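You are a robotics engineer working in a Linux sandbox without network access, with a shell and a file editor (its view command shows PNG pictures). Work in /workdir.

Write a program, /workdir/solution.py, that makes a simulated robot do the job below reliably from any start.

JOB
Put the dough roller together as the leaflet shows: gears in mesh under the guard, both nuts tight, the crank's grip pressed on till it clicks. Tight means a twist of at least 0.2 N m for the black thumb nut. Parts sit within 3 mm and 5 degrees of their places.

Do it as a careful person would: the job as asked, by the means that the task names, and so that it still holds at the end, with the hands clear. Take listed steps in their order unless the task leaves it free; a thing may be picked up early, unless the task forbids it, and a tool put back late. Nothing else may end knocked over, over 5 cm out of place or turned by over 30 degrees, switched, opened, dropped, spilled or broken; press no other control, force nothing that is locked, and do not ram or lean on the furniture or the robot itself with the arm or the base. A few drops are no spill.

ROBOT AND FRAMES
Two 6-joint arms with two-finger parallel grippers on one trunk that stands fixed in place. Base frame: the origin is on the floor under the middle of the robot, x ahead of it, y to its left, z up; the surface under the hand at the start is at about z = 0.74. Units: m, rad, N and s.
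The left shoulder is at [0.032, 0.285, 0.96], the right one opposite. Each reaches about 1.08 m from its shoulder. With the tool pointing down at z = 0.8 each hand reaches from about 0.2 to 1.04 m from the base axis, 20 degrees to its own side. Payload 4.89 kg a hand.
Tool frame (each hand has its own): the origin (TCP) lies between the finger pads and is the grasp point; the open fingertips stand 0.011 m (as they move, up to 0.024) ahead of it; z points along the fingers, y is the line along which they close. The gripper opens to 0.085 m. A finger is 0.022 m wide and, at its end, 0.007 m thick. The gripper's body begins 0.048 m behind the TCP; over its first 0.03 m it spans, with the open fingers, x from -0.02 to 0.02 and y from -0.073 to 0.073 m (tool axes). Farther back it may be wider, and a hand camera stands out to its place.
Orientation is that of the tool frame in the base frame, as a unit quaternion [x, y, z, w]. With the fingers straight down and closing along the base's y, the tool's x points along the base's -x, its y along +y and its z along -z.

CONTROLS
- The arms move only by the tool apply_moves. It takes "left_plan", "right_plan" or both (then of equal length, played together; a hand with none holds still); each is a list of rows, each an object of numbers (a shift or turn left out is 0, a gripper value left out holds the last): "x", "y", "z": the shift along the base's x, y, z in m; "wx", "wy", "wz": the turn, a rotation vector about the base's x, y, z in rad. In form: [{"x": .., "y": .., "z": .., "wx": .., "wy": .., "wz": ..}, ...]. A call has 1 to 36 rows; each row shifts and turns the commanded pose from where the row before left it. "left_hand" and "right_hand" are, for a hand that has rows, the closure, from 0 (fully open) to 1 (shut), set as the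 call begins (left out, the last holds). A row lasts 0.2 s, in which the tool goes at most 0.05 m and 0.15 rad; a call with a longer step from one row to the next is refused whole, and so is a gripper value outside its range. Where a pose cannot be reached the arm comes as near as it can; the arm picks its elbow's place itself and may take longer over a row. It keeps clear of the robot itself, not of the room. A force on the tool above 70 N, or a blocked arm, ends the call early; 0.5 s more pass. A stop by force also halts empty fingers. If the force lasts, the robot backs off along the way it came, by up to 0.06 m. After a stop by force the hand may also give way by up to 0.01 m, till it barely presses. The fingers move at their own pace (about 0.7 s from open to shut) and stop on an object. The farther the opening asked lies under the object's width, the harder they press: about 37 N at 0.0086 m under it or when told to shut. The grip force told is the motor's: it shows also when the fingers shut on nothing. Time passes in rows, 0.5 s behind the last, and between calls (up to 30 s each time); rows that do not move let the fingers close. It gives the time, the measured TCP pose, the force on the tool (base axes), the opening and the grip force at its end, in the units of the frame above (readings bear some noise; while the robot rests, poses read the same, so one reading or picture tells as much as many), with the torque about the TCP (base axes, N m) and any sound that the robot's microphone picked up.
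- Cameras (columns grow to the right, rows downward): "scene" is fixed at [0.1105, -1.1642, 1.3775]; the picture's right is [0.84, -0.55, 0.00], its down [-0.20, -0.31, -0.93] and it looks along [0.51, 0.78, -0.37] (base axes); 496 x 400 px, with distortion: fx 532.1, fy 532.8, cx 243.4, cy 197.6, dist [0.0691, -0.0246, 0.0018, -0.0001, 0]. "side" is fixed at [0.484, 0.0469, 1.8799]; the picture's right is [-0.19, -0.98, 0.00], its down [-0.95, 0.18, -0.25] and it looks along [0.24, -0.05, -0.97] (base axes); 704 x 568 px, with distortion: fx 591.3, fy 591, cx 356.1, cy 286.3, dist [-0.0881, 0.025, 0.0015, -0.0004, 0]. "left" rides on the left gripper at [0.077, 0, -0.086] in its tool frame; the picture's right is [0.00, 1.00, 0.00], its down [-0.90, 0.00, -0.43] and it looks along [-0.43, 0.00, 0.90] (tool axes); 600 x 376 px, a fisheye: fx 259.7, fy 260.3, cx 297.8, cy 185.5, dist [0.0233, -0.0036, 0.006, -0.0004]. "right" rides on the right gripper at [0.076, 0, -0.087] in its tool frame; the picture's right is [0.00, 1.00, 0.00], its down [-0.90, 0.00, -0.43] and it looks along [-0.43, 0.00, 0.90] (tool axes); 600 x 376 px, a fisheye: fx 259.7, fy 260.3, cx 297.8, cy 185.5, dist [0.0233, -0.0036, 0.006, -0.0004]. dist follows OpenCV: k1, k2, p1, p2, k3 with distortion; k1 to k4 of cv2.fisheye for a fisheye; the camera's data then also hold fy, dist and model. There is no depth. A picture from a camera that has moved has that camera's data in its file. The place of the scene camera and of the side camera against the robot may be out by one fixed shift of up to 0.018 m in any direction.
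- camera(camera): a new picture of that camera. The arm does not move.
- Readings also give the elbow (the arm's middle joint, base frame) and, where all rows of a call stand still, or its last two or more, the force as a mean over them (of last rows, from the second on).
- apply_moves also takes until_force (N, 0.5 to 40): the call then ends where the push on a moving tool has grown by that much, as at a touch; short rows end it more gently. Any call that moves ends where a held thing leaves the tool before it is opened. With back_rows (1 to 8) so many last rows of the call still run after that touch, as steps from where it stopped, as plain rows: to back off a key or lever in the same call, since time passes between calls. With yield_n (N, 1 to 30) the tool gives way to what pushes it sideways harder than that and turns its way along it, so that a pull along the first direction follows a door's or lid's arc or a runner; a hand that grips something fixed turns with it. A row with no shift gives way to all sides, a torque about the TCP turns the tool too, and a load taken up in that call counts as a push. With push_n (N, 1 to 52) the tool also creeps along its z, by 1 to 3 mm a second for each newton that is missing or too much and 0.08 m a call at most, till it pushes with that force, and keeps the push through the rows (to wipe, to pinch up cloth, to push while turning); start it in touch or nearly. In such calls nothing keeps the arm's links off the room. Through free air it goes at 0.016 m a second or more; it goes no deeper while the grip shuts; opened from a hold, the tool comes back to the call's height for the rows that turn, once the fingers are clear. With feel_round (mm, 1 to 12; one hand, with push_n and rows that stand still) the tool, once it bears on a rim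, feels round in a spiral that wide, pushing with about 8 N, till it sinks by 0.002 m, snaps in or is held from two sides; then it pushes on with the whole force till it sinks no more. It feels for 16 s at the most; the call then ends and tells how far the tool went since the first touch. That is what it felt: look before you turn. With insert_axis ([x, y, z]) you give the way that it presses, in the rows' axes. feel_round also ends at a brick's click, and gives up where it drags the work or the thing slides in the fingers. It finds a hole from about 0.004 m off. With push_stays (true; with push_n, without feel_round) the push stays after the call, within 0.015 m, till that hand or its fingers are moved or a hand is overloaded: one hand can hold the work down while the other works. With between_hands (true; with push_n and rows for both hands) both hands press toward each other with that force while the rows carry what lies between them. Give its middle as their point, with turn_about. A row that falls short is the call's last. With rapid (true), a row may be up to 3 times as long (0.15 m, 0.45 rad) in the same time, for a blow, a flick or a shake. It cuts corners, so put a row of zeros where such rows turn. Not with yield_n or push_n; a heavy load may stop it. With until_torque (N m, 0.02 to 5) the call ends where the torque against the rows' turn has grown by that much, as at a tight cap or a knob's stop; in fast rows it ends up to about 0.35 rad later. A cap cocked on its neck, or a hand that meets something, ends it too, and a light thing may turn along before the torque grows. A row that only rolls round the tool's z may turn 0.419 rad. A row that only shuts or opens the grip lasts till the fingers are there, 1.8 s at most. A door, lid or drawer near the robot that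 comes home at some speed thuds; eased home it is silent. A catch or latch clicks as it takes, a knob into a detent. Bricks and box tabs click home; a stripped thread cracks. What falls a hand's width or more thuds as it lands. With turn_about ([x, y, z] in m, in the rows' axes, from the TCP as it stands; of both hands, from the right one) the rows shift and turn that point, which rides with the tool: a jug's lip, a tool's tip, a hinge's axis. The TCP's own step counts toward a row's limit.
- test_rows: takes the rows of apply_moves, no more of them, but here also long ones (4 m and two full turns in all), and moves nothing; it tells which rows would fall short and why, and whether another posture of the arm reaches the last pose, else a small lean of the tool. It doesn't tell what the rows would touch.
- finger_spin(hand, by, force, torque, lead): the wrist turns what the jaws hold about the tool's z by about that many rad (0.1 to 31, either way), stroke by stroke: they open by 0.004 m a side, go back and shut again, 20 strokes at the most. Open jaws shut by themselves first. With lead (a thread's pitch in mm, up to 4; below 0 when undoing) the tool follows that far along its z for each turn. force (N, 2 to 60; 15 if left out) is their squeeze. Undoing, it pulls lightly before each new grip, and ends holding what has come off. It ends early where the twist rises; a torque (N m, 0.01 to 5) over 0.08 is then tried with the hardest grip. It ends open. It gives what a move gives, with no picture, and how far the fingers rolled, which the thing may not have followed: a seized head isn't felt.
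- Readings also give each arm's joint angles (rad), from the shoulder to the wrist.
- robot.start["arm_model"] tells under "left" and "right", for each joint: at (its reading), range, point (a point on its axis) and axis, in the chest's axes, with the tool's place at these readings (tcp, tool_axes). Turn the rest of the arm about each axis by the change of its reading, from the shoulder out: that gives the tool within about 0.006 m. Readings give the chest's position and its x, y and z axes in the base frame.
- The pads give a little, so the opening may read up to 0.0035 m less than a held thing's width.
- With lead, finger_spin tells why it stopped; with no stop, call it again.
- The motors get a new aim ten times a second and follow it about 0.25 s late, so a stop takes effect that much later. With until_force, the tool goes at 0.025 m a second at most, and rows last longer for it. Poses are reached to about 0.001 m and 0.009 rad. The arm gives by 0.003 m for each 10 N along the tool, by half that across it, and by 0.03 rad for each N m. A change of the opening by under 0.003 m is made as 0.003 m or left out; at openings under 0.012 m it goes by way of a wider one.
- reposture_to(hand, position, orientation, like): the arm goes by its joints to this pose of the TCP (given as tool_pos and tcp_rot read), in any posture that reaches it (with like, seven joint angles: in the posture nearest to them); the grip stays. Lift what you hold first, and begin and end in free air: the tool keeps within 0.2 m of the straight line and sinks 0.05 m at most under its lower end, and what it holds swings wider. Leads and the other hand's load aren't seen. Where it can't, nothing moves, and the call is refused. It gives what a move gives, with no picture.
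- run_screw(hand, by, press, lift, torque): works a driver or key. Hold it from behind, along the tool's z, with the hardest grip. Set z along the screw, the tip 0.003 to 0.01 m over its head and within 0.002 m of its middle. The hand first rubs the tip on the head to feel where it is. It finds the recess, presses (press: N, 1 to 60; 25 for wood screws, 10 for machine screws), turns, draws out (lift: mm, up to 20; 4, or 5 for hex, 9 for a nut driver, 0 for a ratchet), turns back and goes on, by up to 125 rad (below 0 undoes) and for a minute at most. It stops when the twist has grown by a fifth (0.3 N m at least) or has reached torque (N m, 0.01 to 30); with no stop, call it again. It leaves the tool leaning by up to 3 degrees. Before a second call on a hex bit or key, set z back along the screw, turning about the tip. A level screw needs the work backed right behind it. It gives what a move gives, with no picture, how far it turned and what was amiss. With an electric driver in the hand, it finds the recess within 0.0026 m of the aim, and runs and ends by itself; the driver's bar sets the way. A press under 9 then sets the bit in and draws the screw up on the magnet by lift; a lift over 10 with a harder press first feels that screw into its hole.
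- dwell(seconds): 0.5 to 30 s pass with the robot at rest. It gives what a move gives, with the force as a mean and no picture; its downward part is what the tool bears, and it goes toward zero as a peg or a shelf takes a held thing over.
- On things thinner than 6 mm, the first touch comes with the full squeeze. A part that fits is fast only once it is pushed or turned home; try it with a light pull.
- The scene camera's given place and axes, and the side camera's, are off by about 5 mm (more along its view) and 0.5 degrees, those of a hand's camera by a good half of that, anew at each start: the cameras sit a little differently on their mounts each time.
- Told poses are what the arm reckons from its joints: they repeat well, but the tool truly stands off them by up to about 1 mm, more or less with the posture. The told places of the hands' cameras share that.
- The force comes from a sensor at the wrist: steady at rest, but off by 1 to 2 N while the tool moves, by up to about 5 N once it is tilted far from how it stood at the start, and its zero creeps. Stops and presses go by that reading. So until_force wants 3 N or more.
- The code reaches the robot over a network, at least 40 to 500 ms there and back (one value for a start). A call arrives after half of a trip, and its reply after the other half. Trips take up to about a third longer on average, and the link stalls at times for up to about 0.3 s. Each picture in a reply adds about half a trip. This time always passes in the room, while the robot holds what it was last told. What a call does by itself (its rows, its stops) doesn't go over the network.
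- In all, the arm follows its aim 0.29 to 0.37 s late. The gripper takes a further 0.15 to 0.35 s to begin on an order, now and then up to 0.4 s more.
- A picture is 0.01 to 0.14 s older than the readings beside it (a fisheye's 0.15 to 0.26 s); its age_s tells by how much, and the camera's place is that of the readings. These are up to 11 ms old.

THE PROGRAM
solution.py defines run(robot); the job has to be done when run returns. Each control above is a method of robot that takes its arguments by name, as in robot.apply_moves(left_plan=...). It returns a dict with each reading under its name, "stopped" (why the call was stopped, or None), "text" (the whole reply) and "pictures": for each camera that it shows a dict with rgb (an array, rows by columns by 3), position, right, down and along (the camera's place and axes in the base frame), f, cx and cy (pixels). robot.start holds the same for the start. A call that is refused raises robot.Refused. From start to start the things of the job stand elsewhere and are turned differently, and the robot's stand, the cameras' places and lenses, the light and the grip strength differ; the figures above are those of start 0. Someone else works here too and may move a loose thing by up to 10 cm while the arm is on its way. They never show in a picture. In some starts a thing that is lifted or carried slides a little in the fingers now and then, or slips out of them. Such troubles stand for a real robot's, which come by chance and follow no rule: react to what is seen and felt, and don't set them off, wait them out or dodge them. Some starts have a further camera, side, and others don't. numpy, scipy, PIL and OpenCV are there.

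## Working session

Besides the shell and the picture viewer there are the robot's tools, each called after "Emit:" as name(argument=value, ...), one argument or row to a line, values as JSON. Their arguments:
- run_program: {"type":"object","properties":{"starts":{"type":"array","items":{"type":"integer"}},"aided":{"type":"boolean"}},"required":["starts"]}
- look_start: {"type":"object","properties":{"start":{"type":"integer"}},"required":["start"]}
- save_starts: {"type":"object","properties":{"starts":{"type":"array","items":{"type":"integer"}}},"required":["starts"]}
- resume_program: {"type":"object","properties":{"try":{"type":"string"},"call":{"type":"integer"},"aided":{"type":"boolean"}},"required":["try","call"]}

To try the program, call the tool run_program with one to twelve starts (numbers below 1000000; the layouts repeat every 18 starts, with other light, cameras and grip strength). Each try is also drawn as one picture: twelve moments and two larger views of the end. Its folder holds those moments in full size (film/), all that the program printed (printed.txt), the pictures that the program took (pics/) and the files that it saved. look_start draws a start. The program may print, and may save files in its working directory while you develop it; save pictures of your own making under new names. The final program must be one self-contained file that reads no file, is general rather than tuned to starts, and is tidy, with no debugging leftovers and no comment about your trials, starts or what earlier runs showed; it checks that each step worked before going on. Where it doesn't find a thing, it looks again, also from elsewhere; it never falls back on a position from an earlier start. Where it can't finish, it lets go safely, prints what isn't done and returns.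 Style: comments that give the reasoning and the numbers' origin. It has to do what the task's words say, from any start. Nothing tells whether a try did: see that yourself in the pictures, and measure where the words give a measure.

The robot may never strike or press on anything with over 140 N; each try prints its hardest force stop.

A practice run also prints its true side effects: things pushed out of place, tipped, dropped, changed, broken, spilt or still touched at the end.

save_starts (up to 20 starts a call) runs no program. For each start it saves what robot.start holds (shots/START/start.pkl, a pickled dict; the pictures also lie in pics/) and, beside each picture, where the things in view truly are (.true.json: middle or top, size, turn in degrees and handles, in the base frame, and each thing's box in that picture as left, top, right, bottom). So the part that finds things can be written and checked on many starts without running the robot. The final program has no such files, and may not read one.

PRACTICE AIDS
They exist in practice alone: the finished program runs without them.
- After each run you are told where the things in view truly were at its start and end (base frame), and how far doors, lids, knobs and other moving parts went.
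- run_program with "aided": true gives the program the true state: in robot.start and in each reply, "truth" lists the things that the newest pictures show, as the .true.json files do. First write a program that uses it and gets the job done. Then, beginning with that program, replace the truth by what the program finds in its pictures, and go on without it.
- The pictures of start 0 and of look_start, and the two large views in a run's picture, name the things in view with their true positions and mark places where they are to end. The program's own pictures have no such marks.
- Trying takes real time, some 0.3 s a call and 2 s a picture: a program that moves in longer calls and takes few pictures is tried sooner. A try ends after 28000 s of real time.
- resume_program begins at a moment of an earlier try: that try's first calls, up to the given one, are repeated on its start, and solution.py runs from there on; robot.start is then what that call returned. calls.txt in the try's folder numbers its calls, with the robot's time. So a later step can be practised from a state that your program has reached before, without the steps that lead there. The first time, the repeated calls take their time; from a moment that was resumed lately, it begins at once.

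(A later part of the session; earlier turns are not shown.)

```bash
cd /workdir; cat src/m_eyes.py src/j_world.py
```

```text
# ---------------------------------------------------------------------------------------------
# Looking
# ---------------------------------------------------------------------------------------------

class Eyes:
    """Finds the things, and measures them from close by."""

    # Each hand's looks over its own half of the table: x, |y|, and the tool's lean and roll.
    SURVEY = ((0.42, 0.42, 0, 0), (0.62, 0.46, 0, -70), (0.78, 0.38, 15, -130),
              (0.78, 0.1, 15, 140), (0.62, 0.12, 0, 60), (0.42, 0.1, 0, 0))
    # At this height the fingers pass well over the leaflet.
    SURVEY_HEIGHT = 1.12
    # Shares of a kind's clarity: above SURE it is the real thing, below DOUBTFUL it is not,
    # and from close by LIKELY is enough.
    SURE, LIKELY, DOUBTFUL = 0.75, 0.6, 0.4

    def __init__(self, arms, world, mover):
        self.arms, self.world, self.mover, self.kinds = arms, world, mover, world.kinds

    def _survey(self, attempt):
        views = []
        for hand, (x, y, lean, roll) in itertools.product(HANDS, self.SURVEY):
            tool = shift(x, -y, self.SURVEY_HEIGHT) @ turn(EY, -lean) @ turn(EZ, -roll - 70 * attempt) @ DOWN
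            with contextlib.suppress(Setback):
                self.mover.go(hand, MIRROR[hand] @ tool @ MIRROR[hand])
                views.append(self.mover.look(hand))
        return views

    def _beside_frame(self, attempt):
        """Steep views of the table on both sides of the frame, each time from somewhat elsewhere."""
        views = []
        for side, (x, y) in itertools.product((1, -1), ((-0.12, 0.18), (-0.1, 0.42), (0.14, 0.42), (0.14, 0.18))):
            target = self.world.frame.pose[:3, 3] + (x, side * (y + 0.08 * (attempt % 2)), 0)
            with contextlib.suppress(Setback):
                views.append(self.mover.look_at(target, 0.38, (70 - 10 * attempt, 85), unlike=views[-1:],
                                                through=self.world.things))
        return views

    def views_of(self, thing, count, distance, elevations, hands=HANDS, unlike=()):
        """Views of a thing by one hand, each from another side."""
        views = []
        through = [thing] + self.world.fitted * (thing is self.world.frame)
        for _ in range(count):
            views.append(self.mover.look_at(thing.middle, distance, elevations, hands, [*unlike, *views], through))
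            hands = (views[0].name,)
        return views

    def get_bearings(self):
        """Finds frame and leaflet, and calibrates the cameras on the frame. Returns the views."""
        world, unseen = self.world, self.world.unseen
        for attempt in range(3):
            world.things, world.unseen = [], unseen
            self.arms.mounts.update({hand: np.eye(4) for hand in HANDS})
            views = self._survey(attempt)
            for kind in (self.kinds.frame, self.kinds.leaflet):
                found = world.search(kind, Overhead(views, FLOOR, *world.AREA), [kind.first_rest], 4)
                world.things += [thing for thing in found[:1] if thing.quality > self.DOUBTFUL * kind.clarity]
            # A leaflet that three surveys do not show is not in the arms' way.
            if world.all(self.kinds.frame) and (world.all(self.kinds.leaflet) or attempt == 2):
                frame, world.unseen = world.frame, []
                close = [view for hand in HANDS[::-1] for view in self.views_of(frame, 6, 0.33, (40, 60, 80), (hand,))]
                frame.pose = calibrate(frame.kind.shape, frame.pose, close, world.items(frame), self.arms.mounts)
                qualities = [judge(frame.kind, frame.pose, [view], world.items(frame))[0] for view in close]
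                if np.percentile(qualities, 20) > self.LIKELY * frame.kind.clarity:
                    return views + close
        raise Setback("the frame is nowhere to be seen")

    def take_stock(self, views):
        """Finds all loose parts, and the boards that some of them lie on."""
        world, kinds = self.world, self.kinds
        for attempt in range(4):
            views = views[-24:] + (self._survey(attempt) if attempt == 2 else []) + self._beside_frame(attempt)
            overhead = Overhead(views, FLOOR, *world.AREA)
            for kind, count in kinds.stock:
                # Only the tall guard topples by itself; for the others that is a late resort.
                rests = [kind.first_rest] + (kind.rests if kind is kinds.guard or attempt > 1 else [])
                for thing in world.search(kind, overhead, rests, count + 3) if len(world.all(kind)) < count else ():
                    if len(world.all(kind)) < count and thing.quality > self.DOUBTFUL * kind.clarity:
                        world.things.append(thing)
                        if thing.quality < self.SURE * kind.clarity and not self._confirm(thing, rests):
                            world.things.remove(thing)
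            missing = [kind.name for kind, count in kinds.stock if len(world.all(kind)) < count]
            if not missing:
                self._tell_rollers(views)
                self._find_boards(overhead)
                world.mark_bounds()
                return
        raise Setback("not found: " + ", ".join(missing))

    def _tell_rollers(self, views):
        """The drive roller is the one that shows more of a hexagon beyond its shaft."""
        def lead(thing):
            others = self.world.items(thing)
            best = best_views(thing.kind, thing.pose, views, others, 8)
            return np.subtract(*(judge(kind, thing.pose, best, others)[1] for kind in (self.kinds.drive, self.kinds.top)))
        max(self.world.all(self.kinds.top), key=lead).kind = self.kinds.drive

    def _find_boards(self, overhead):
        """The boards are mostly hidden, so the parts on them hint at where they are."""
        world, kinds = self.world, self.kinds
        drive, top, plate = (grounded(world.all(kind)[0].pose) for kind in (kinds.drive, kinds.top, kinds.plate))
        hints = {kinds.rack: [T @ shift(y=y) for T in (drive, top) for y in (-0.036, 0.036)],
                 kinds.board: [plate @ S @ shift(0.045) for S in kinds.plate.turns]}
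        for kind, poses in hints.items():
            world.things += world.search(kind, overhead, [kind.first_rest], 2, hints=map(grounded, poses))[:1]

    def _close_views(self, thing):
        return self.views_of(thing, 2, 0.25 + 0.6 * thing.kind.shape.radius, (50, 70))

    def _confirm(self, thing, rests):
        try:
            return self.measure(thing, self._close_views(thing), 8, rests)
        except Setback:
            return False

    def measure(self, thing, views, off, rests=None):
        """Fits a thing that lies on the table, within off (mm); tells whether the views bear it out."""
        kind, T, rests = thing.kind, thing.pose, rests or [thing.kind.first_rest, *thing.kind.rests]
        if thing is self.world.frame:
            T, rests = grounded(T), ()
        # Earlier views count for no more than one good new one, in case they were misread.
        T, quality, lead = refine(kind, T, views, self.world.items(thing), off, rests,
                                  4 if thing.fallen else 0.15, min(thing.lead, 30))
        if quality > self.LIKELY * kind.clarity:
            self.world.move(thing, T)
            thing.lead = lead
        return quality > self.LIKELY * kind.clarity

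    def _gone(self, thing, views):
        """Whether a thing is missing from its place, as far as the views show that place well."""
        kind, others = thing.kind, self.world.items(thing)
        points = apply(thing.pose, some(kind.patches[0][1], 20))
        views = [view for view in views if view.worth > 0.7 and view.pixels_per_metre(thing.middle) > 600
                 and view.free(points, others).mean() > 0.7]
        return bool(views) and refine(kind, thing.pose, views, others, 3)[1] < self.DOUBTFUL * kind.clarity

    def inspect(self, thing):
        """Measures a thing from close by, and finds whatever has been moved in its neighbourhood."""
        views = [] if thing.fallen else self._close_views(thing)
        if thing.fallen or not self.measure(thing, views, 8):
            views = self.find_again(thing)
        if thing.kind in (self.kinds.drive, self.kinds.top):
            rolls = np.arange(0, 360 / len(thing.kind.turns), 7.5)
            thing.pose = fit_roll(thing.kind, thing.pose, views, self.world.items(thing), rolls)
        for other in [self.world.frame, *self.world.loose]:
            if other is not thing and self._gone(other, views):
                with contextlib.suppress(Setback):
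                    self.find_again(other)

    def find_again(self, thing):
        """Looks for a thing round its last place, then everywhere. Returns close views of it."""
        world, kind, last = self.world, thing.kind, thing.pose
        without, views, thing.lead = [thing] + world.fitted * (thing is world.frame), [], 0

        def search(views, reach):
            area = (thing.middle[:2] - reach, thing.middle[:2] + reach) if reach else world.AREA
            found = world.search(kind, Overhead(views, FLOOR, *area), [kind.first_rest, *kind.rests], 8, without,
                                 [thing.pose], thing.fallen)
            return [other.pose for other in found if other.quality > self.DOUBTFUL * kind.clarity]

        for attempt in range(4):
            if attempt < 2:
                with contextlib.suppress(Setback):
                    views += self.views_of(thing, 3, 0.36, (60, 75, 88), unlike=views)
            else:
                views = self._survey(attempt) + self._beside_frame(attempt - 2)
            # If the first search was in vain, the part may have been knocked askew.
            thing.fallen |= attempt > 0 and thing is not world.frame
            for T in search(views, 0.3 * (attempt < 2))[:3]:
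                world.move(thing, T)
                with contextlib.suppress(Setback):
                    close = self._close_views(thing)
                    if thing.fallen:
                        # Only from close by does it show which of its sides a small part has come to lie on.
                        thing.pose = (search(close + views, kind.shape.radius + 0.05) + [T])[0]
                    if self.measure(thing, close, 8):
                        return close
                world.move(thing, last)
        raise Setback(f"the {kind.name} is nowhere to be seen")

    def hexagon_roll(self):
        """How far (degrees) the drive roller is turned from having a flat of its hexagon on top."""
        world, shape, views = self.world, Shape(hexagon(), step=1), []
        drive, rolls, supports = world.all(self.kinds.drive)[0], np.arange(-30, 30, 1.5), 0
        for distance in (0.19, 0.21, 0.23):
            target = apply(world.frame.pose @ DRIVE_SEAT, shape.middle + (-0.008, 0, 0))
            views.append(self.mover.look_at(target, distance, (30, 45, 60), unlike=views, through=[drive]))
            # Each view has its own small error of place, so only the turns are pooled.
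            self.locate_frame(views[-1])
            others, seat = world.items(drive), world.frame.pose @ DRIVE_SEAT
            poses = [fit(shape, seat @ turn(EX, roll), views[-1:], others, (1.5, 1, 1, 0.01, 0.3, 0.3),
                         (2, 1.5, 1, 0.7), seat[:3, :3]) for roll in rolls]
            supports += np.array([edge_support(shape, T, views[-1], others)[0].sum() for T in poses])
        return rolls[ndimage.gaussian_filter1d(supports, 2, mode="wrap").argmax()]

    def locate_frame(self, view):
        """Corrects the frame's pose to what this camera sees from this posture."""
        frame = self.world.frame
        others = self.world.items(frame)
        samples = len(view.visible_edges(frame.kind.shape, frame.pose, others)[0])
        # Its height and level give by as much as the arm's told pose may be off.
        T = fit(frame.kind.shape, grounded(frame.pose), [view], others, (1.5, 1.5, 0.7, 0.07, 0.07, 0.3), (3, 2, 1, 0.7))
        matches = judge(frame.kind, T, [view], others)[0] > self.DOUBTFUL * frame.kind.clarity
        # Of some 1000 edge samples, a few do for a correction; it takes more to show that it has gone.
        if samples > 200 and not matches:
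            raise Setback("the frame is not where it was")
        if samples > 60 and matches:
            self.world.move(frame, T)

    def _fit_held(self, hand, views):
        """The held part's quality and pose in the views, and whether it has plainly slid in the fingers."""
        (thing, in_hand), tool = self.mover.loads[hand], views[0].tool
        kind, others = thing.kind, self.world.items(thing) + [self.mover.gripper(hand)]
        pads = shift(z=finger_lead(views[0].opening) - 0.01)

        def fitted(start, give, reaches):
            T = fit(kind.shape, tool @ start, views, others, give, reaches, tool[:3, :3], (inverse(in_hand) @ pads)[:3, 3])
            score = sum(credit(kind, T, view, others) for view in views)
            return score, judge(kind, T, views, others)[0] / kind.clarity, T

        # Between the pads it can shift and swing, but hardly go across them. Only two views fix all of that.
        give = (2, 0.5, 0.7, 1, 2, 1) if len(views) == 1 else (3, 1, 3, 1.5, 5, 1.5)
        score, quality, T = fitted(in_hand, give, (3, 2, 1, 0.7))
        slides = [pads @ at(x, 0, z) @ turn(EY, swing) @ inverse(pads)
                  for x, z, swing in itertools.product((-6, 0, 6), (0, 5, 10), (-10, 0, 10))]
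        rivals = [fitted(slide @ in_hand, (3, 0.5, 3, 1, 6, 1), (4, 3, 2, 1, 0.7)) for slide in slides]
        _b = max(rivals, key=lambda rival: rival[0])  #DBG
        # With more freedom a fit is always a little better; a slide has to be clearly so by both measures.
        rivals = [rival for rival in rivals if rival[0] > score + 10 + 0.05 * abs(score) and rival[1] > quality + 0.08]
        _b = max(rivals or [_b], key=lambda rival: rival[0]); L('  HELD', len(views), round(score), round(_b[0]), 'SLID' * bool(rivals), np.r_[1e3, 1e3, 1e3, 57.3, 57.3, 57.3] * (twist_between(T @ shift(*kind.shape.middle), _b[2] @ shift(*kind.shape.middle)) @ np.kron(np.eye(2), tool[:3, :3])), round(quality, 2), round(_b[1], 2))  #DBG
        _, quality, T = max(rivals, key=lambda rival: rival[0], default=(score, quality, T))
        return quality, T, bool(rivals)

    def _side_view(self, hand, view, bound_for):
        """The other hand's picture of what this one holds. Its camera is aligned on the frame as the
        first view shows that, so that the errors of both arms drop out."""
        frame, thing = self.world.frame, self.mover.loads[hand][0]
        points, postures = apply(thing.pose, thing.kind.spheres[:, :3]), joints_for(hand, np.array([view.tool, bound_for]))
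        side = self.mover.look_at(points, 0.2, (20, 35, 50), (OTHER[hand],), [view] * 3, [thing], postures)
        if unit(side.camera[:3, 3] - thing.middle) @ unit(view.camera[:3, 3] - thing.middle) > 0.85:
            raise Setback("the side view is too like the first")
        others = self.world.items(frame) + [self.mover.gripper(hand)]
        T = fit(frame.kind.shape, frame.pose, [side], others, (2, 2, 2, 0.15, 0.15, 0.3), (4, 3, 2, 1, 0.7))
        if judge(frame.kind, T, [side], others)[0] < self.DOUBTFUL * frame.kind.clarity:
            raise Setback("the side view does not show the frame")
        L('  side', side.n, (side.camera[:3, 3] - thing.middle) @ frame.pose[:3, :3] * 1e3, np.r_[1e3, 1e3, 1e3, 57.3, 57.3, 57.3] * twist_between(frame.pose, T))  #DBG
        side.slack = inverse(side.camera) @ frame.pose @ inverse(T) @ side.camera
        return side

    def locate_held(self, hand, view, bound_for=None, twice=False):
        """Corrects the pose of the held part in the hand: it may have slid or swung between the pads.

        The hand's own camera cannot tell much about shifts along its line of sight. So if asked, or in
        doubt, the other hand looks too, clear of the tool's way to the pose that it is bound_for."""
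        thing, _ = self.mover.loads[hand]
        quality, T, slid = self._fit_held(hand, [view])
        if bound_for is not None and (twice or slid or quality < self.LIKELY):
            with contextlib.suppress(Setback):
                quality, T, _ = self._fit_held(hand, [view, self._side_view(hand, view, bound_for)])
        if quality < self.DOUBTFUL:
            raise Setback(f"the {thing.kind.name} does not sit in the hand as it should")
        thing.pose = T
        self.mover.loads[hand] = thing, inverse(view.tool) @ T

    def crank_roll(self, crank, view):
        """How far (degrees) the crank, which sits on its hexagon, is turned from hanging straight down."""
        frame, others = self.world.frame.pose, self.world.items(crank)

        def roll_at(T):
            return np.degrees(twist_between(crank_seat(0), inverse(frame) @ T)[3])

        known = roll_at(crank.pose)
        rivals = [fit(crank.kind.shape, frame @ crank_seat(known + by), [view], others,
                      (0.5, 0.3, 0.3, 4, 0.2, 0.2), (3, 2, 1, 0.7), frame[:3, :3], (0, 0, 0)) for by in range(-9, 10, 3)]
        rolls = np.array([roll_at(T) for T in rivals])
        qualities, weights = np.array([judge(crank.kind, T, [view], others) for T in rivals]).T
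        L('  crank', round(known, 1), rolls, weights, qualities.max() / crank.kind.clarity)  #DBG
        # A view that hardly shows the crank's arm changes nothing.
        best = (weights - 0.5 * np.abs(rolls - known)).argmax()
        return rolls[best] if qualities[best] > self.LIKELY * crank.kind.clarity and weights[best] > 10 else known

    def view_of_fitted(self, thing, unlike):
        """A close view of the uppermost piece of a fitted part, from another side than the views in unlike."""
        corners = apply(thing.pose, thing.kind.shape.corners)
        target = np.r_[thing.middle[:2], corners[:, 2].max()]
        # Low views show a part's height best, but the hand cannot come down to those near the table.
        elevations = (25, 40) if target[2] > FLOOR + 0.1 else (40, 55, 75)
        return self.mover.look_at(target, 0.24, elevations, unlike=unlike, through=[thing])

    def locate_fitted(self, thing, view, seats):
        """Fits a part on the frame, starting from each of the seats; notes the best pose and returns its quality."""
        frame, others = self.world.frame.pose, self.world.items(thing)
        rivals = [fit(thing.kind.shape, frame @ seat, [view], others, (1, 1, 1, 3, 1, 1), (3, 2, 1, 0.7), frame[:3, :3])
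                  for seat in seats]
        qualities, weights = np.array([judge(thing.kind, T, [view], others) for T in rivals]).T
        # The first seat is the expected one: another has to be clearly better.
        best = (weights - 3 * (np.arange(len(seats)) > 0)).argmax()
        self.world.move(thing, rivals[best])
        return qualities[best]


# ---------------------------------------------------------------------------------------------
# What is where
# ---------------------------------------------------------------------------------------------

class Thing:
    def __init__(self, kind, T, quality=1.0, lead=0.0):
        """quality and lead are what refine() made of the views that showed it."""
        self.kind, self.pose, self.quality, self.lead = kind, T, quality, lead
        # Its pose in the frame's axes, once it has been fitted.
        self.seat = None
        # Whether it has fallen, and so may lie askew.
        self.fallen = False

    @property
    def middle(self):
        return apply(self.pose, self.kind.shape.middle)


class World:
    """The things on the table, as last seen."""

    # Where things are looked for, from (x, y) to (x, y): a little more than the arms can reach.
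    AREA = (0.15, -0.8), (1.25, 0.85)

    def __init__(self):
        self.kinds, self.things = Kinds(), []
        # Until the leaflet, the tallest thing, is found, it may be anywhere beyond the shoulders.
        self.unseen = [(Shape([box(290, 1300, -1000, 1000, 0, 275)], step=500), shift(z=FLOOR))]
        # The lines (normal and offset) round that part of the table on which things were seen to stand.
        self.bounds = None

    def all(self, kind):
        return [thing for thing in self.things if thing.kind is kind]

    @property
    def frame(self):
        return self.all(self.kinds.frame)[0]

    @property
    def fitted(self):
        return [thing for thing in self.things if thing.seat is not None]

    @property
    def loose(self):
        return [thing for thing in self.things if thing.seat is None and thing.kind not in self.kinds.fixtures]

    def items(self, *without):
        return [(thing.kind.shape, thing.pose) for thing in self.things if thing not in without]

    def move(self, thing, T):
        """Notes a new pose; the frame takes along what is fitted to it."""
        thing.pose = T
        if thing.kind is self.kinds.frame:
            for part in self.fitted:
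                part.pose = T @ part.seat
        elif thing.seat is not None:
            thing.seat = inverse(self.frame.pose) @ T

    def mark_bounds(self):
        corners = np.concatenate([apply(T, shape.corners) for shape, T in self.items()])
        self.bounds = ConvexHull(corners[:, :2]).equations

    def inland(self, points):
        """How far points lie within the bounds."""
        return -(points[..., :2] @ self.bounds[:, :2].T + self.bounds[:, 2]).max(-1)

    def ground(self, points, without):
        """The height over the table of the frame's base or the board that lies at each point, else 0."""
        heights = np.zeros(len(points))
        for thing in self.things:
            if thing.kind in (self.kinds.frame, self.kinds.rack, self.kinds.board) and thing not in without:
                middle, half = thing.kind.shape.boxes[0]
                heights[(np.abs(apply(inverse(thing.pose), points) - middle) < half)[:, :2].all(1)] = 2 * half[2]
        return heights

    def dropped(self, thing):
        """The pose at which a thing would first meet something if it sank straight down."""
        points, others = apply(thing.pose, thing.kind.spheres[:, :3]), self.items(thing)
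        for down in np.arange(2 * MM, 1, 2 * MM):
            sunk = points - down * EZ
            # Fits are tight, so a graze does not count.
            if min([sunk[:, 2].min() - FLOOR] + [shape.distance(apply(inverse(T), sunk)).min()
                                                 for shape, T in others]) < -1.5 * MM:
                break
        return moved(thing.pose, (2 * MM - down) * EZ)

    def search(self, kind, overhead, rests, count, without=(), hints=(), fallen=False):
        """Things of this kind that are not yet known, as the views show them, the best first."""
        others, off = self.items(*without), 12 if kind.shape.radius > 0.2 else 8
        lifts, tilts = [0], [np.zeros(3)]
        if fallen:
            # What has fallen may lie or lean on the flat things, or have stayed up on the machine.
            lifts += [0.012, 0.024] + [kind.footing(T) - FLOOR - sag for T in hints for sag in (0, 0.02)
                                       if kind.footing(T) > FLOOR + 0.05]
            tilts += [min(0.45, 0.014 / kind.shape.radius) * axis for axis in (EX, -EX, EY, -EY)]

        def supported(points, rest):
            return points + EZ * self.ground(points, without)[:, None] * (kind.footing(rest) < MM)

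        def free(points):
            gaps = [shape.distance(apply(inverse(T), points)) for shape, T in others]
            return np.min(gaps + [np.ones(len(points))], 0) > 0.3 * np.ptp(kind.shape.corners, axis=0).min()

        proposals = []
        for lift in lifts:
            found = [(score, pose(T[:3, :3], supported(T[None, :3, 3], rest)[0])) for rest in shift(z=lift) @ rests
                     for score, T in overhead.proposals(kind, rest, count, lambda at: free(supported(at, rest)))]
            proposals += sorted(found, key=lambda proposal: -proposal[0])[:count // 2 if lift else count]
        proposals += [(proposals[0][0] if proposals else 1.0, T) for T in hints]
        ranked, middle = [], shift(*kind.shape.middle)
        for score, T in proposals:
            views = best_views(kind, T, overhead.views, others, 5)
            for tilt in tilts if views else ():
                start = twisted(T @ middle, np.r_[0, 0, 0, tilt]) @ inverse(middle)
                thing = Thing(kind, *refine(kind, start, views, others, off, rests, 6 if fallen else 0.15))
                # What is nearly hidden would be borne out by any one edge.
                thing.quality *= ramp(max(view.share_shown(kind.shape, thing.pose, others) for view in views), 0.2, 0.4)
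                ranked.append((thing.quality * np.sqrt(score), thing))
        things = []
        for _, thing in sorted(ranked, key=lambda pair: -pair[0]):
            if all(np.linalg.norm(thing.middle - better.middle) > 0.02 for better in things):
                things.append(thing)
        return things
```

```bash
cd /workdir; cat src/k_mover.py src/o_places.py src/p_site.py
```

```text
# ---------------------------------------------------------------------------------------------
# Getting about
# ---------------------------------------------------------------------------------------------

# An idle arm waits folded at its own side, out of the other one's way.
PARKED = joints_for("right", shift(0.3, -0.62, 1.2) @ DOWN)


def raised(q, angle):
    """The posture with the shoulder drawn back and the tool's direction kept."""
    return q - angle * np.array([0, 1, 0, 1, 0, 0])


def joint_line(hand, a, b, step, swing):
    """Postures after a up to b, so close that the tool goes at most step (m) and swing (rad)."""
    count = 4
    while True:
        postures = np.linspace(a, b, count + 1)
        tools = tool_at(hand, postures)
        steps = np.linalg.norm(np.diff(tools[:, :3, 3], axis=0), axis=1)
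        cosines = (np.einsum("nij,nij->n", tools[1:, :3, :3], tools[:-1, :3, :3]) - 1) / 2
        excess = max(steps.max() / step, np.arccos(min(1, cosines.min())) / swing)
        if excess <= 1:
            return postures[1:]
        count = int(count * excess) + 1


@functools.lru_cache
def viewpoints(distance, elevations):
    """Tool poses whose camera sees the origin 12 degrees above the picture's middle, past the fingers."""
    return np.array([turn(EZ, azimuth) @ turn(EY, 90 + elevation) @ shift(z=-distance) @ turn(EZ, roll)
                     @ turn(EX, -12) @ inverse(CAMERA_ON_TOOL) for elevation in elevations
                     for azimuth in range(0, 360, 30) for roll in range(0, 360, 30)])


class Mover:
    """Takes the arms from pose to pose without touching anything."""

    # Long ways are gone this high over the table: above the guard, the tallest loose part,
    # in case somebody has put it elsewhere.
    TRAVEL_HEIGHT = 0.16
    MARGIN = 0.012

    def __init__(self, arms, world):
        self.arms, self.world = arms, world
        # For each hand, None or the thing that it holds and that thing's pose in the tool frame.
        self.loads = {hand: None for hand in HANDS}
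        # The tool poses at which something went wrong: the next attempt had better be different.
        self.troubles = []

    def wariness(self, tools):
        """A cost for each of the tool poses: 2 for every trouble within some 3 cm and 15 degrees of it."""
        costs = np.zeros(tools.shape[:-2])
        for T in self.troubles:
            cosines = ((tools[..., :3, :3] * T[:3, :3]).sum((-1, -2)) - 1) / 2
            costs += 2 * np.exp(20 * (cosines - 1) - ((tools[..., :3, 3] - T[:3, 3]) ** 2).sum(-1) / 0.04 ** 2)
        return costs

    def obstacles(self, hand, *without, other_at=None):
        """What this hand has to spare; the other arm counts where it is, or in the postures given."""
        held = [load[0] for load in self.loads.values() if load]
        other = OTHER[hand]
        other_arm = stout_spheres(other, self.arms.joints(other) if other_at is None else other_at).reshape(-1, 4)
        return Obstacles(self.world.items(*held, *without) + self.world.unseen, other_arm)

    def _spheres(self, hand):
        spheres = hand_spheres(self.arms.opening(hand))
        if self.loads[hand]:
            thing, in_hand = self.loads[hand]
            spheres = np.r_[spheres, placed(in_hand, thing.kind.spheres)]
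        return spheres

    def route(self, hand, goal):
        """Postures to pass through on the way to the joints goal, with the goal as the last."""
        start, spheres, obstacles = self.arms.joints(hand), self._spheres(hand), self.obstacles(hand)
        ceiling = FLOOR + self.TRAVEL_HEIGHT

        def room(postures):
            # Work on a part may have left the arm a little beyond the joint ranges that plans keep to.
            return min(obstacles.clearance(placed(tool_at(hand, postures), spheres)),
                       obstacles.arm_clearance(hand, np.clip(postures, JOINT_LOW + 1e-3, JOINT_HIGH - 1e-3)))

        def lowest(postures):
            return placed(tool_at(hand, postures), spheres)[..., 2].min() - 0.004

        def clear(a, b):
            # Near an end that is itself close to something, it is enough not to come closer.
            gap = min([1] + [room(end) for end in (a, b) if end is start or end is goal])
            margin = min(self.MARGIN, 0.8 * gap, gap - 0.5 * MM)
            postures = joint_line(hand, a, b, 0.015, 0.1)
            return all(room(part) > margin for part in np.array_split(postures, len(postures) // 8 + 1))

        def aloft(q, extra, straight):
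            """A posture above the ceiling: straight up if that is asked and in reach, else swung up."""
            above = joints_for(hand, moved(tool_at(hand, q), EZ * (max(0, ceiling - lowest(q)) + 0.4 * extra)))
            if straight and np.isfinite(strain(above)):
                return above
            angle = next((angle for angle in np.arange(0, 0.9, 0.03) if lowest(raised(q, angle)) > ceiling), 0.9)
            return raised(q, angle + extra)

        distance, angle = gap_between(tool_at(hand, start), tool_at(hand, goal))
        if (distance < 0.06 and angle < 30 or lowest(np.linspace(start, goal, 12)) > ceiling) and clear(start, goal):
            return [goal]
        # Ways grow from both ends until two of them can be joined: first simply higher and higher,
        # then with ever wider detours.
        random, trees = np.random.default_rng(0), ([[start]], [[goal]])
        for attempt, (own, other) in itertools.product(range(250), (trees, trees[::-1])):
            spread = max(0, attempt - 11) / 250 * np.array([0.6, 0.6, 0.9, 0.9, 0.9, 1.5])
            way = own[random.integers(len(own)) if attempt > 40 and attempt % 2 else 0]
            via = aloft(way[-1], 0.08 * (attempt % 6), attempt % 12 < 6) + spread * random.normal(size=6)
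            if np.isfinite(strain(via)) and lowest(via) > ceiling - 0.01 and clear(way[-1], via):
                own.append(way + [via])
                for back in other[1:][-2:]:
                    if lowest(np.linspace(via, back[-1], 12)) > ceiling - 0.01 and clear(via, back[-1]):
                        whole = own[-1] + back[::-1]
                        return whole[1:] if own is trees[0] else whole[-2::-1]
        self.troubles.append(tool_at(hand, goal))
        raise Setback("there is no free way for the arm")

    def go(self, hand, goal, alone=True):
        """Brings the tool to goal; the other arm makes room first, unless it is wanted where it is."""
        if alone:
            self.park(OTHER[hand])
        joints = joints_for(hand, goal)
        if not np.isfinite(strain(joints)):
            raise Setback("a pose is out of reach")
        # Rows stay under the robot's limits of 0.05 m and 0.15 rad; loads are carried more slowly.
        step = 0.035 if self.loads[hand] else 0.047
        path, last = line_between(self.arms.aim[hand], self.arms.tool(hand), step), self.arms.joints(hand)
        for posture in self.route(hand, joints):
            if np.abs(posture - last).max() > 1e-3:
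                path += list(tool_at(hand, joint_line(hand, last, posture, step, 0.135)))
                path.append(path[-1])
            last = posture
        stopped = self.arms.follow({hand: path + [goal]}, rest=1)
        distance, angle = gap_between(self.arms.tool(hand), goal)
        if stopped or distance > 0.008 or angle > 3:
            self.troubles.append(goal)
            raise Setback(stopped or "the arm fell short of a pose")

    def park(self, hand):
        if np.abs(self.arms.joints(hand) - PARKED).max() > 0.05:
            self.go(hand, tool_at(hand, PARKED), alone=False)

    def gripper(self, hand):
        return gripper_shape(self.arms.opening(hand)), self.arms.tool(hand)

    def look(self, hand):
        if self.loads[hand]:
            thing, in_hand = self.loads[hand]
            thing.pose = self.arms.tool(hand) @ in_hand
        return self.arms.look(hand, self.world.items())

    def look_at(self, points, distance, elevations, hands=HANDS, unlike=(), through=(), beside=None):
        """An empty hand's picture of one or more points from that far, if possible from other sides than the
        views in unlike. The things in through may stand in the line of sight. The other arm is parked
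        first, unless beside holds the postures that it is at work in."""
        points = np.reshape(points, (-1, 3))
        target, lowest = points.mean(0), FLOOR + self.TRAVEL_HEIGHT * (1 if beside is None else 0.5)
        tools = moved(viewpoints(distance, elevations), target)
        cameras = tools @ CAMERA_ON_TOOL
        costs, postures = [], []
        for hand in hands:
            postures.append(joints_for(hand, tools))
            cost = strain(postures[-1]) + 0.15 * np.nan_to_num(np.abs(postures[-1] - self.arms.joints(hand))).sum(1)
            cost += 5 * np.linalg.norm(apply(MIRROR[hand], ARM_BASE) - target)
            for view in unlike:
                same_side = unit(cameras[:, :3, 3] - target) @ unit(view.camera[:3, 3] - target)
                same_roll = cameras[:, :3, 0] @ view.camera[:3, 0]
                cost += 3 * np.exp(4 * (same_side - 1)) + 1.5 * np.exp(1.5 * (same_roll - 1))
            costs.append(cost + 1.5 * (1 + tools[:, 2, 2]) + self.wariness(tools))
        blockers = self.world.items(*through) + ([] if beside is None else [self.gripper(OTHER[hands[0]])])
        obstacles = [self.obstacles(hand, other_at=PARKED if beside is None else beside) for hand in hands]

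        def shown(eye):
            """The share of the points that show from there. A single point has to do so by a margin."""
            return 1 - np.mean(np.any([np.zeros(len(points))] + [
                shape.hides(apply(inverse(T), eye), apply(inverse(T), points), 0.005 if len(points) == 1 else 0.001)
                for shape, T in blockers], 0))

        for k, n in zip(*np.unravel_index(np.argsort(costs, axis=None), np.shape(costs))):
            if not np.isfinite(costs[k][n]):
                break
            hand, spheres = hands[k], placed(tools[n], hand_spheres(FULL_OPENING))
            if (spheres[:, 2].min() > lowest
                    and min(obstacles[k].clearance(spheres), obstacles[k].arm_clearance(hand, postures[k][n])) > 0.03
                    and shown(cameras[n, :3, 3]) > 0.4):
                self.go(hand, tools[n], alone=beside is None)
                self.arms.open_to(hand, FULL_OPENING)
                return self.look(hand)
        if distance < 0.5:
            return self.look_at(points, distance + 0.06, elevations, hands, unlike, through, beside)
        if beside is None and through is not self.world.things:
            # Something that lies deep between others shows at least in part from right above.
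            return self.look_at(points, 0.26, (70, 85), HANDS, unlike, self.world.things)
        raise Setback("no camera can be brought to look there")


# ---------------------------------------------------------------------------------------------
# The leaflet's steps
# ---------------------------------------------------------------------------------------------

def at(x, y, z):
    return shift(x * MM, y * MM, z * MM)


def offset(x=0.0, y=0.0, z=0.0, roll=0.0):
    """A twist in the frame's axes from a shift (mm) and a roll (degrees) about the rollers' direction."""
    return np.array([x * MM, y * MM, z * MM, np.radians(roll), 0, 0])


# What to try where a part is blocked. The chamfers catch about 1 mm, and the socket about 3 degrees.
BESIDE = [offset(0.9 * x, 0.9 * y) for x, y in ((1, 0), (-1, 0), (0, 1), (0, -1), (2, 0), (-2, 0), (0, 2), (0, -2))]
BESIDE_END_ON = [offset(0, twist[1] / MM, twist[0] / MM) for twist in BESIDE]
ROLLED = [offset(roll=3.5 * k * s) for k in range(1, 9) for s in (1, -1)]


class Place:
    """Where a part goes and how it gets there, in the frame's axes."""

    def __init__(self, name, kind, seat, way, watch=(0, 0, 0), tries=BESIDE, rest=0):
        """way holds the shifts (mm) from the seat at which the part is lined up by sight; the last is
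        some 4 mm short of its first touch. watch is the side from which the camera sees the fit best.
        rest is how much of the way (mm) may be left when a light push no longer moves the part."""
        self.name, self.kind, self.seat, self.watch = name, kind, seat, np.array(watch)
        self.way, self.tries, self.rest = np.array(way) * MM, itertools.cycle(tries), rest * MM
        self.out = unit(self.way[-1])
        self.thing = None

    @property
    def filled(self):
        return self.thing is not None and self.thing.seat is not None

    def engaged(self, frame):
        """Whether the part is somewhere on the last stretch of its way in."""
        if self.thing is None:
            return False
        off = self.offset(frame)
        return np.linalg.norm(np.cross(off, self.out)) < 0.008 and abs(off @ self.out) < self.way[-1] @ self.out

    def offset(self, frame):
        """The shift of the part's middle from where it belongs."""
        return apply(inverse(frame), self.thing.middle) - apply(self.seat, self.kind.shape.middle)

    def liking(self, frame, tools):
        return 0.5 * (1 - tools[..., :3, 0] @ frame[:3, :3] @ self.watch)

    def stop(self, frame, items):
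        return Stop(self.kind, frame @ self.seat, items, self.way @ frame[:3, :3].T,
                    functools.partial(self.liking, frame))


class NutPlace(Place):
    def liking(self, frame, tools):
        """The wrist spins a nut about the tool's own axis, so that has to be the stud's."""
        return np.where(tools[..., 2, 2] < -0.999, 0.0, np.inf)


DRIVE_SEAT = at(0, 0, DRIVE_AXIS)
GRIP_ON_CRANK = at(CRANK_THROW, 0, CRANK_THICKNESS)
# Half of the 30 degrees from tooth to tooth: a gap of the top gear faces a tooth of the lower one.
HALF_PITCH = 15


def crank_seat(roll):
    """The crank on its hexagon, with its socket toward the frame, turned so far from hanging straight down."""
    return DRIVE_SEAT @ turn(EX, roll) @ at(HUB_FACE, 0, 0) @ pose(axes_from(-EX, -EY))


def leaflet_places(kinds):
    """The leaflet's steps 2 to 11 in their order. The ways follow from the measured sizes."""
    def above(*heights):
        return [(0, 0, height) for height in heights]

    ends = ((1, "at the gears' end"), (-1, "at the crank's end"))
    return [
        Place("drive roller", kinds.drive, DRIVE_SEAT, above(115, 17), watch=EX),
        *(Place(f"bronze block {end}", kinds.bronze, at(s * POST_X, 0, BRONZE_FOOT), above(95, 65.5))
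          for s, end in ends),
        Place("top roller", kinds.top, at(0, 0, TOP_AXIS) @ turn(EX, HALF_PITCH), above(80, 28), watch=EX,
              tries=ROLLED[4:6] + BESIDE),
        *(Place(f"keeper {end}", kinds.keeper, at(s * POST_X, 0, KEEPER_FOOT), above(60, 29.5)) for s, end in ends),
        # The guard comes in sideways over its socket, round the gears.
        Place("guard", kinds.guard, at(107.5, 0, BASE_TOP), [(40, 0, 26), (0, 0, 19)], watch=EX),
        # Straight over its place, the plate would hide the whole frame from the camera.
        Place("top plate", kinds.plate, at(0, 0, PLATE_FOOT), [(0, 60, 50), (0, 0, 24)]),
        # A nut that has found its stud sinks 3 mm over it before the thread begins.
        *(NutPlace(f"thumb nut {end}", kinds.nut, at(s * POST_X, -s * STUD_Y, NUT_FOOT), above(42, 16), rest=8)
          for s, end in ends),
        *(Place("dough table", kinds.table, at(0, s * 60, BASE_TOP), [(0, s * 25, 40), (0, 0, 19)], watch=s * EY)
          for s in (1, -1)),
        Place("crank", kinds.crank, crank_seat(0), [(-50, 0, 0), (-24, 0, 0)],
              tries=ROLLED[:4] + BESIDE_END_ON[:4] + ROLLED[4:]),
        Place("crank's grip", kinds.grip, crank_seat(0) @ GRIP_ON_CRANK, [(-55, 0, 0), (-35, 0, 0)],
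              tries=BESIDE_END_ON, rest=15),
    ]


class Touch:
    """Poses from which the shut fingertips can push on something, in the form of a kind's grasps."""

    # They stand this far (mm) short of the touch.
    SHORT = 5

    def __init__(self, tips):
        self.grasps, self.turns = np.array(tips) @ shift(z=-finger_lead(0)), np.eye(4)[None]
        self.widths = self.grasp_costs = np.zeros(len(tips))


# On the grip's end, with the fingers' leading edge (11 mm from their middle) just under its axis.
PUSH = Touch([turn(EX, side) @ at(-Touch.SHORT, 0, -3) @ turn(EY, -lean) @ at(-11, 0, 0) @ DOWN @ turn(EZ, roll)
              for side in range(-45, 46, 15) for lean in range(0, 61, 10) for roll in (0, 180)])


# On the top plate between the nuts, and on the base's free corners at the gears' end.
HOLD_DOWN = Touch([at(x, y, z + Touch.SHORT + 11 * np.sin(np.radians(lean))) @ turn(EZ, side) @ turn(EY, lean)
                   @ DOWN @ turn(EZ, roll)
                   for x, y, z in ((-30, 0, PLATE_FOOT + 8), (40, 0, PLATE_FOOT + 8), (112, 70, BASE_TOP), (112, -70, BASE_TOP))
                   for lean in (0, 12, 24) for side in range(0, 360 if lean else 1, 45) for roll in range(0, 360, 45)])

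# The fingertips come to the grip's end along its axis, over this length.
PUSH_RUN = 0.012


def pressing_stop(frame, grip, items):
    return Stop(PUSH, pose(frame[:3, :3], apply(grip, GRIP_LENGTH * MM * EZ)), items, [-PUSH_RUN * frame[:3, 0]])


# ---------------------------------------------------------------------------------------------
# A good site for the frame
# ---------------------------------------------------------------------------------------------

class Siting:
    """The nuts need an upright tool and the crank a leaning one from beyond the frame's end. Where
    the arms cannot do that as the frame stands, they first lift it to a site where they can."""

    # Costs, in the units of a grasp's awkwardness: of moving the frame, and of clearing a part away.
    MOVE_COST, CLEARING_COST = 6.0, 4.0
    # The frame is lifted as little as will do: off the table, over the boards, or over the small parts.
    LIFTS = 0.01, 0.04, 0.062
    # Tool poses (x and z in mm, lean in degrees) that stand for the work on nuts, guard, crank and grip.
    KEY_POSES = (-82, 200, 0), (107, 190, 0), (-115, 105, 45), (-150, 45, 25)

    def __init__(self, handler, places):
        self.handler, self.places = handler, places
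        self.arms, self.world, self.mover, self.eyes = handler.arms, handler.world, handler.mover, handler.eyes

    def _gaps(self, sites, thing, above=0.0):
        """For each site, the level gap from the frame's base to those parts of a thing that are so high."""
        points = apply(thing.pose, some(np.r_[thing.kind.shape.edges[:, :3], thing.kind.shape.corners], 200))
        points = points[points[:, 2] > FLOOR + above, :2].astype(np.float32)
        middle, half = self.world.frame.kind.shape.boxes[0]
        centres, axes = (sites[:, :2, :3] @ middle + sites[:, :2, 3]).astype(np.float32), sites[:, :2, :2]
        beyond = np.abs((points - centres[:, None]) @ axes.astype(np.float32)) - half[:2].astype(np.float32)
        return np.linalg.norm(np.maximum(beyond, 0), axis=-1).min(1, initial=1.0)

    def _candidates(self):
        """Sites that lie on the table and off all fixtures, with the likeliest first."""
        world, frame = self.world, self.world.frame
        steps = np.arange(-0.3, 0.301, 0.02)
        x, y, yaw = (a.ravel() for a in np.meshgrid(steps, steps, np.arange(-110, 111, 10)))
        sites = np.tile(frame.pose, (len(x), 1, 1))
        sites[:, :3, :3] = Rotation.from_rotvec(np.radians(yaw)[:, None] * EZ).as_matrix() @ frame.pose[:3, :3]
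        sites[:, :2, 3] += np.c_[x, y]
        costs = 4 * np.hypot(x, y) + np.abs(yaw) / 60
        corners = frame.kind.shape.solids[0].corners
        keep = world.inland(placed(sites, np.c_[corners[:16], np.zeros(16)])).min(1) > 0
        for thing in world.things:
            if thing is not frame:
                sites, costs = sites[keep], costs[keep]
                gaps = self._gaps(sites, thing)
                movable = thing in world.loose and thing.kind not in (world.kinds.drive, world.kinds.top, world.kinds.plate)
                keep = movable | (gaps > 0.015)
                costs += self.CLEARING_COST * (gaps < 0.02)
        sites, costs = sites[keep], costs[keep]
        for x, z, lean in self.KEY_POSES:
            tools = sites[:, None] @ (at(x, 0, z) @ turn(EY, 180 - lean) @ np.array(spun(EZ, 2)))
            better, worse = np.sort([strain(joints_for(hand, tools)).min(1) for hand in HANDS], 0)
            costs += 3 * better + np.minimum(worse, 1.5)
        order = np.argsort(costs)
        return sites[order[np.isfinite(costs[order])]]

    def _machine(self, site, steps=None):
        """The fixtures, and the frame at a site with the parts of so many steps."""
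        frame = self.world.frame
        return (self.world.items(frame, *self.world.loose) + [(frame.kind.shape, site)]
                + [(place.kind.shape, site @ place.seat) for place in self.places[:steps]])

    def _work_cost(self, site, starts, waysides):
        """The cost of all steps with the frame at a site; infinite if one of them cannot be done."""
        total = pressing_stop(site, site @ self.places[-1].seat, self._machine(site)).cheapest()[0]
        # The last steps are the likeliest to be out of reach.
        stops = []
        for k, place in list(enumerate(self.places))[::-1]:
            stops.append(place.stop(site, self._machine(site, k)))
            total += stops[-1].cheapest()[0] / 2
            if not np.isfinite(total):
                return np.inf
        # A part that cannot be brought as things lie now may yet be, once its neighbours are gone.
        return total + sum(np.mean([min(best_chain(start, stop, waysides)[0], 10 * REGRASP_COST)
                                    for start in starts if start.kind is stop.kind]) for stop in stops) / 2

    def _shut_in(self, site):
        """The parts that would be hard to get at when their turn comes, with the machine grown beside them."""
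        steps = {place.kind: k for k, place in enumerate(self.places)}
        return [thing for thing in self.world.loose if self._gaps(site[None], thing)[0] < 0.12
                and Stop(thing.kind, thing.pose, self._machine(site, steps[thing.kind])).cheapest()[0]
                > Stop(thing.kind, thing.pose, self.world.items(thing)).cheapest()[0] + self.CLEARING_COST]

    def _path(self, site, lift):
        here = self.world.frame.pose
        return [here, moved(here, lift * EZ), *line_between(moved(here, lift * EZ), moved(site, lift * EZ), 0.012, 0.06)]

    def _holds(self, path):
        """The best grasps of the two free prongs with which both arms can follow the path, or None."""
        frame = self.world.frame
        kind, poses = frame.kind, some(np.array(path), 8)
        tools = poses[:, None] @ kind.grasps
        joints = {hand: joints_for(hand, tools) for hand in HANDS}
        left, right = (strain(joints[hand]).max(0) + 3 * (1 + tools[0, :, 2, 2]) for hand in HANDS)
        costs = np.where(np.outer(kind.grasps[:, 0, 3], kind.grasps[:, 0, 3]) < 0, left[:, None] + right, np.inf)
        obstacles = Obstacles(self.world.items(frame))
        for pair in zip(*np.unravel_index(np.argsort(costs, axis=None), costs.shape)):
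            if not np.isfinite(costs[pair]):
                break
            arms = [stout_spheres(hand, joints[hand][:, j]) for hand, j in zip(HANDS, pair)]
            if sphere_gap(*arms) > Obstacles.ARM_GAP and min(map(obstacles.clearance, arms)) > 0.015:
                return pair
        return None

    def _route(self, site):
        """The cheapest way to a site: its cost, its poses, and the parts to be cleared away first."""
        world, routes = self.world, []
        for lift in self.LIFTS:
            path = np.array(self._path(site, lift))
            hit = [thing for thing in world.things if thing is not world.frame and (
                self._gaps(path[2:], thing, lift - 0.008).min() < min(0.012, self._gaps(path[:1], thing)[0] - MM)
                or self._gaps(site[None], thing)[0] < (0.02 if thing in world.loose else 0.01))]
            if all(thing in world.loose for thing in hit):
                routes.append((self.CLEARING_COST * len(hit) + 40 * lift + 0.05 * len(path), list(path), hit))
        return min(routes, key=lambda route: route[0], default=(np.inf, None, None))

    def choose(self):
        """The best site, or None if the frame is best left where it is."""
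        world = self.world
        starts = [Stop(thing.kind, thing.pose, world.items(*world.loose)) for thing in world.loose]
        waysides = functools.cache(lambda kind: self.handler.free_stops(world.all(kind)[0]))
        best, lowest = None, self._work_cost(world.frame.pose, starts, waysides)
        tried, weighed = [], 0
        for site in self._candidates():
            if weighed == 8 or len(tried) == 150:
                break
            if not any(distance < 0.035 and angle < 15 for distance, angle in (gap_between(site, T) for T in tried)):
                tried.append(site)
                cost, path, _ = self._route(site)
                if np.isfinite(cost) and self._holds(path):
                    cost += self.MOVE_COST + self._work_cost(site, starts, waysides)
                    weighed += np.isfinite(cost)
                    if cost < lowest:
                        best, lowest = site, cost
        if not np.isfinite(lowest):
            raise Setback("there is no site for the frame at which all steps are in reach")
        return best

    def arrange(self):
        """Makes room round the frame's site, and carries it there unless it is best left where it is."""
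        site, frame = self.choose(), self.world.frame
        if site is not None:
            self.eyes.inspect(frame)
        for _ in range(len(self.world.loose)):
            final = frame.pose if site is None else site
            cost, path, hit = (0, [], []) if site is None else self._route(site)
            if not np.isfinite(cost):
                break
            hit = hit or self._shut_in(final)
            if not hit:
                return site is None or self._carry(path, site)
            self.handler.set_aside(hit[0], self._machine(final) + [(frame.kind.shape, grounded(T)) for T in path[1::3]])
        raise Setback("the way for the frame is not free")

    def _carry(self, path, site):
        """Lifts the frame by its two free prongs, one in each hand, and sets it down at the site."""
        arms, frame, pair = self.arms, self.world.frame, self._holds(path)
        if not pair:
            raise Setback("the hands cannot carry the frame")
        width, play, holding = frame.kind.widths[0], Stop.PLAYS[0], []
        try:
            for hand, j in zip(HANDS, pair):
                self.handler.grab(hand, frame, frame.kind.grasps[j], width, play, alone=not holding)
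                holding.append(hand)
            grasps = {hand: inverse(path[0]) @ arms.aim[hand] for hand in HANDS}
            # The arms give under the weight by some millimetres, so the first of the lift is slow.
            poses = line_between(path[0], path[1], 0.005) + path[2:]
            arms.follow({hand: [T @ grasps[hand] for T in poses] for hand in HANDS})
            # Whether or not it got there, it is lowered until the table bears it.
            height = max((arms.aim[hand] @ inverse(grasps[hand]))[2, 3] for hand in HANDS) - FLOOR
            arms.follow({hand: [moved(arms.aim[hand], -down * EZ) for down in np.linspace(0, height, 16)[1:]]
                         for hand in HANDS}, until_force=25)
            self.world.move(frame, grounded(arms.aim["left"] @ inverse(grasps["left"])))
        finally:
            for hand in holding:
                arms.open_to(hand, width + 2 * play)
            for hand in holding:
                self.handler.withdraw(hand, width + 2 * play)
        for hand in HANDS[::-1]:
            self.mover.park(hand)
        self.eyes.inspect(frame)
        distance, angle = gap_between(frame.pose, site)
        if distance > 0.012 or angle > 6:
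            raise Setback("the frame did not get to its site")
```

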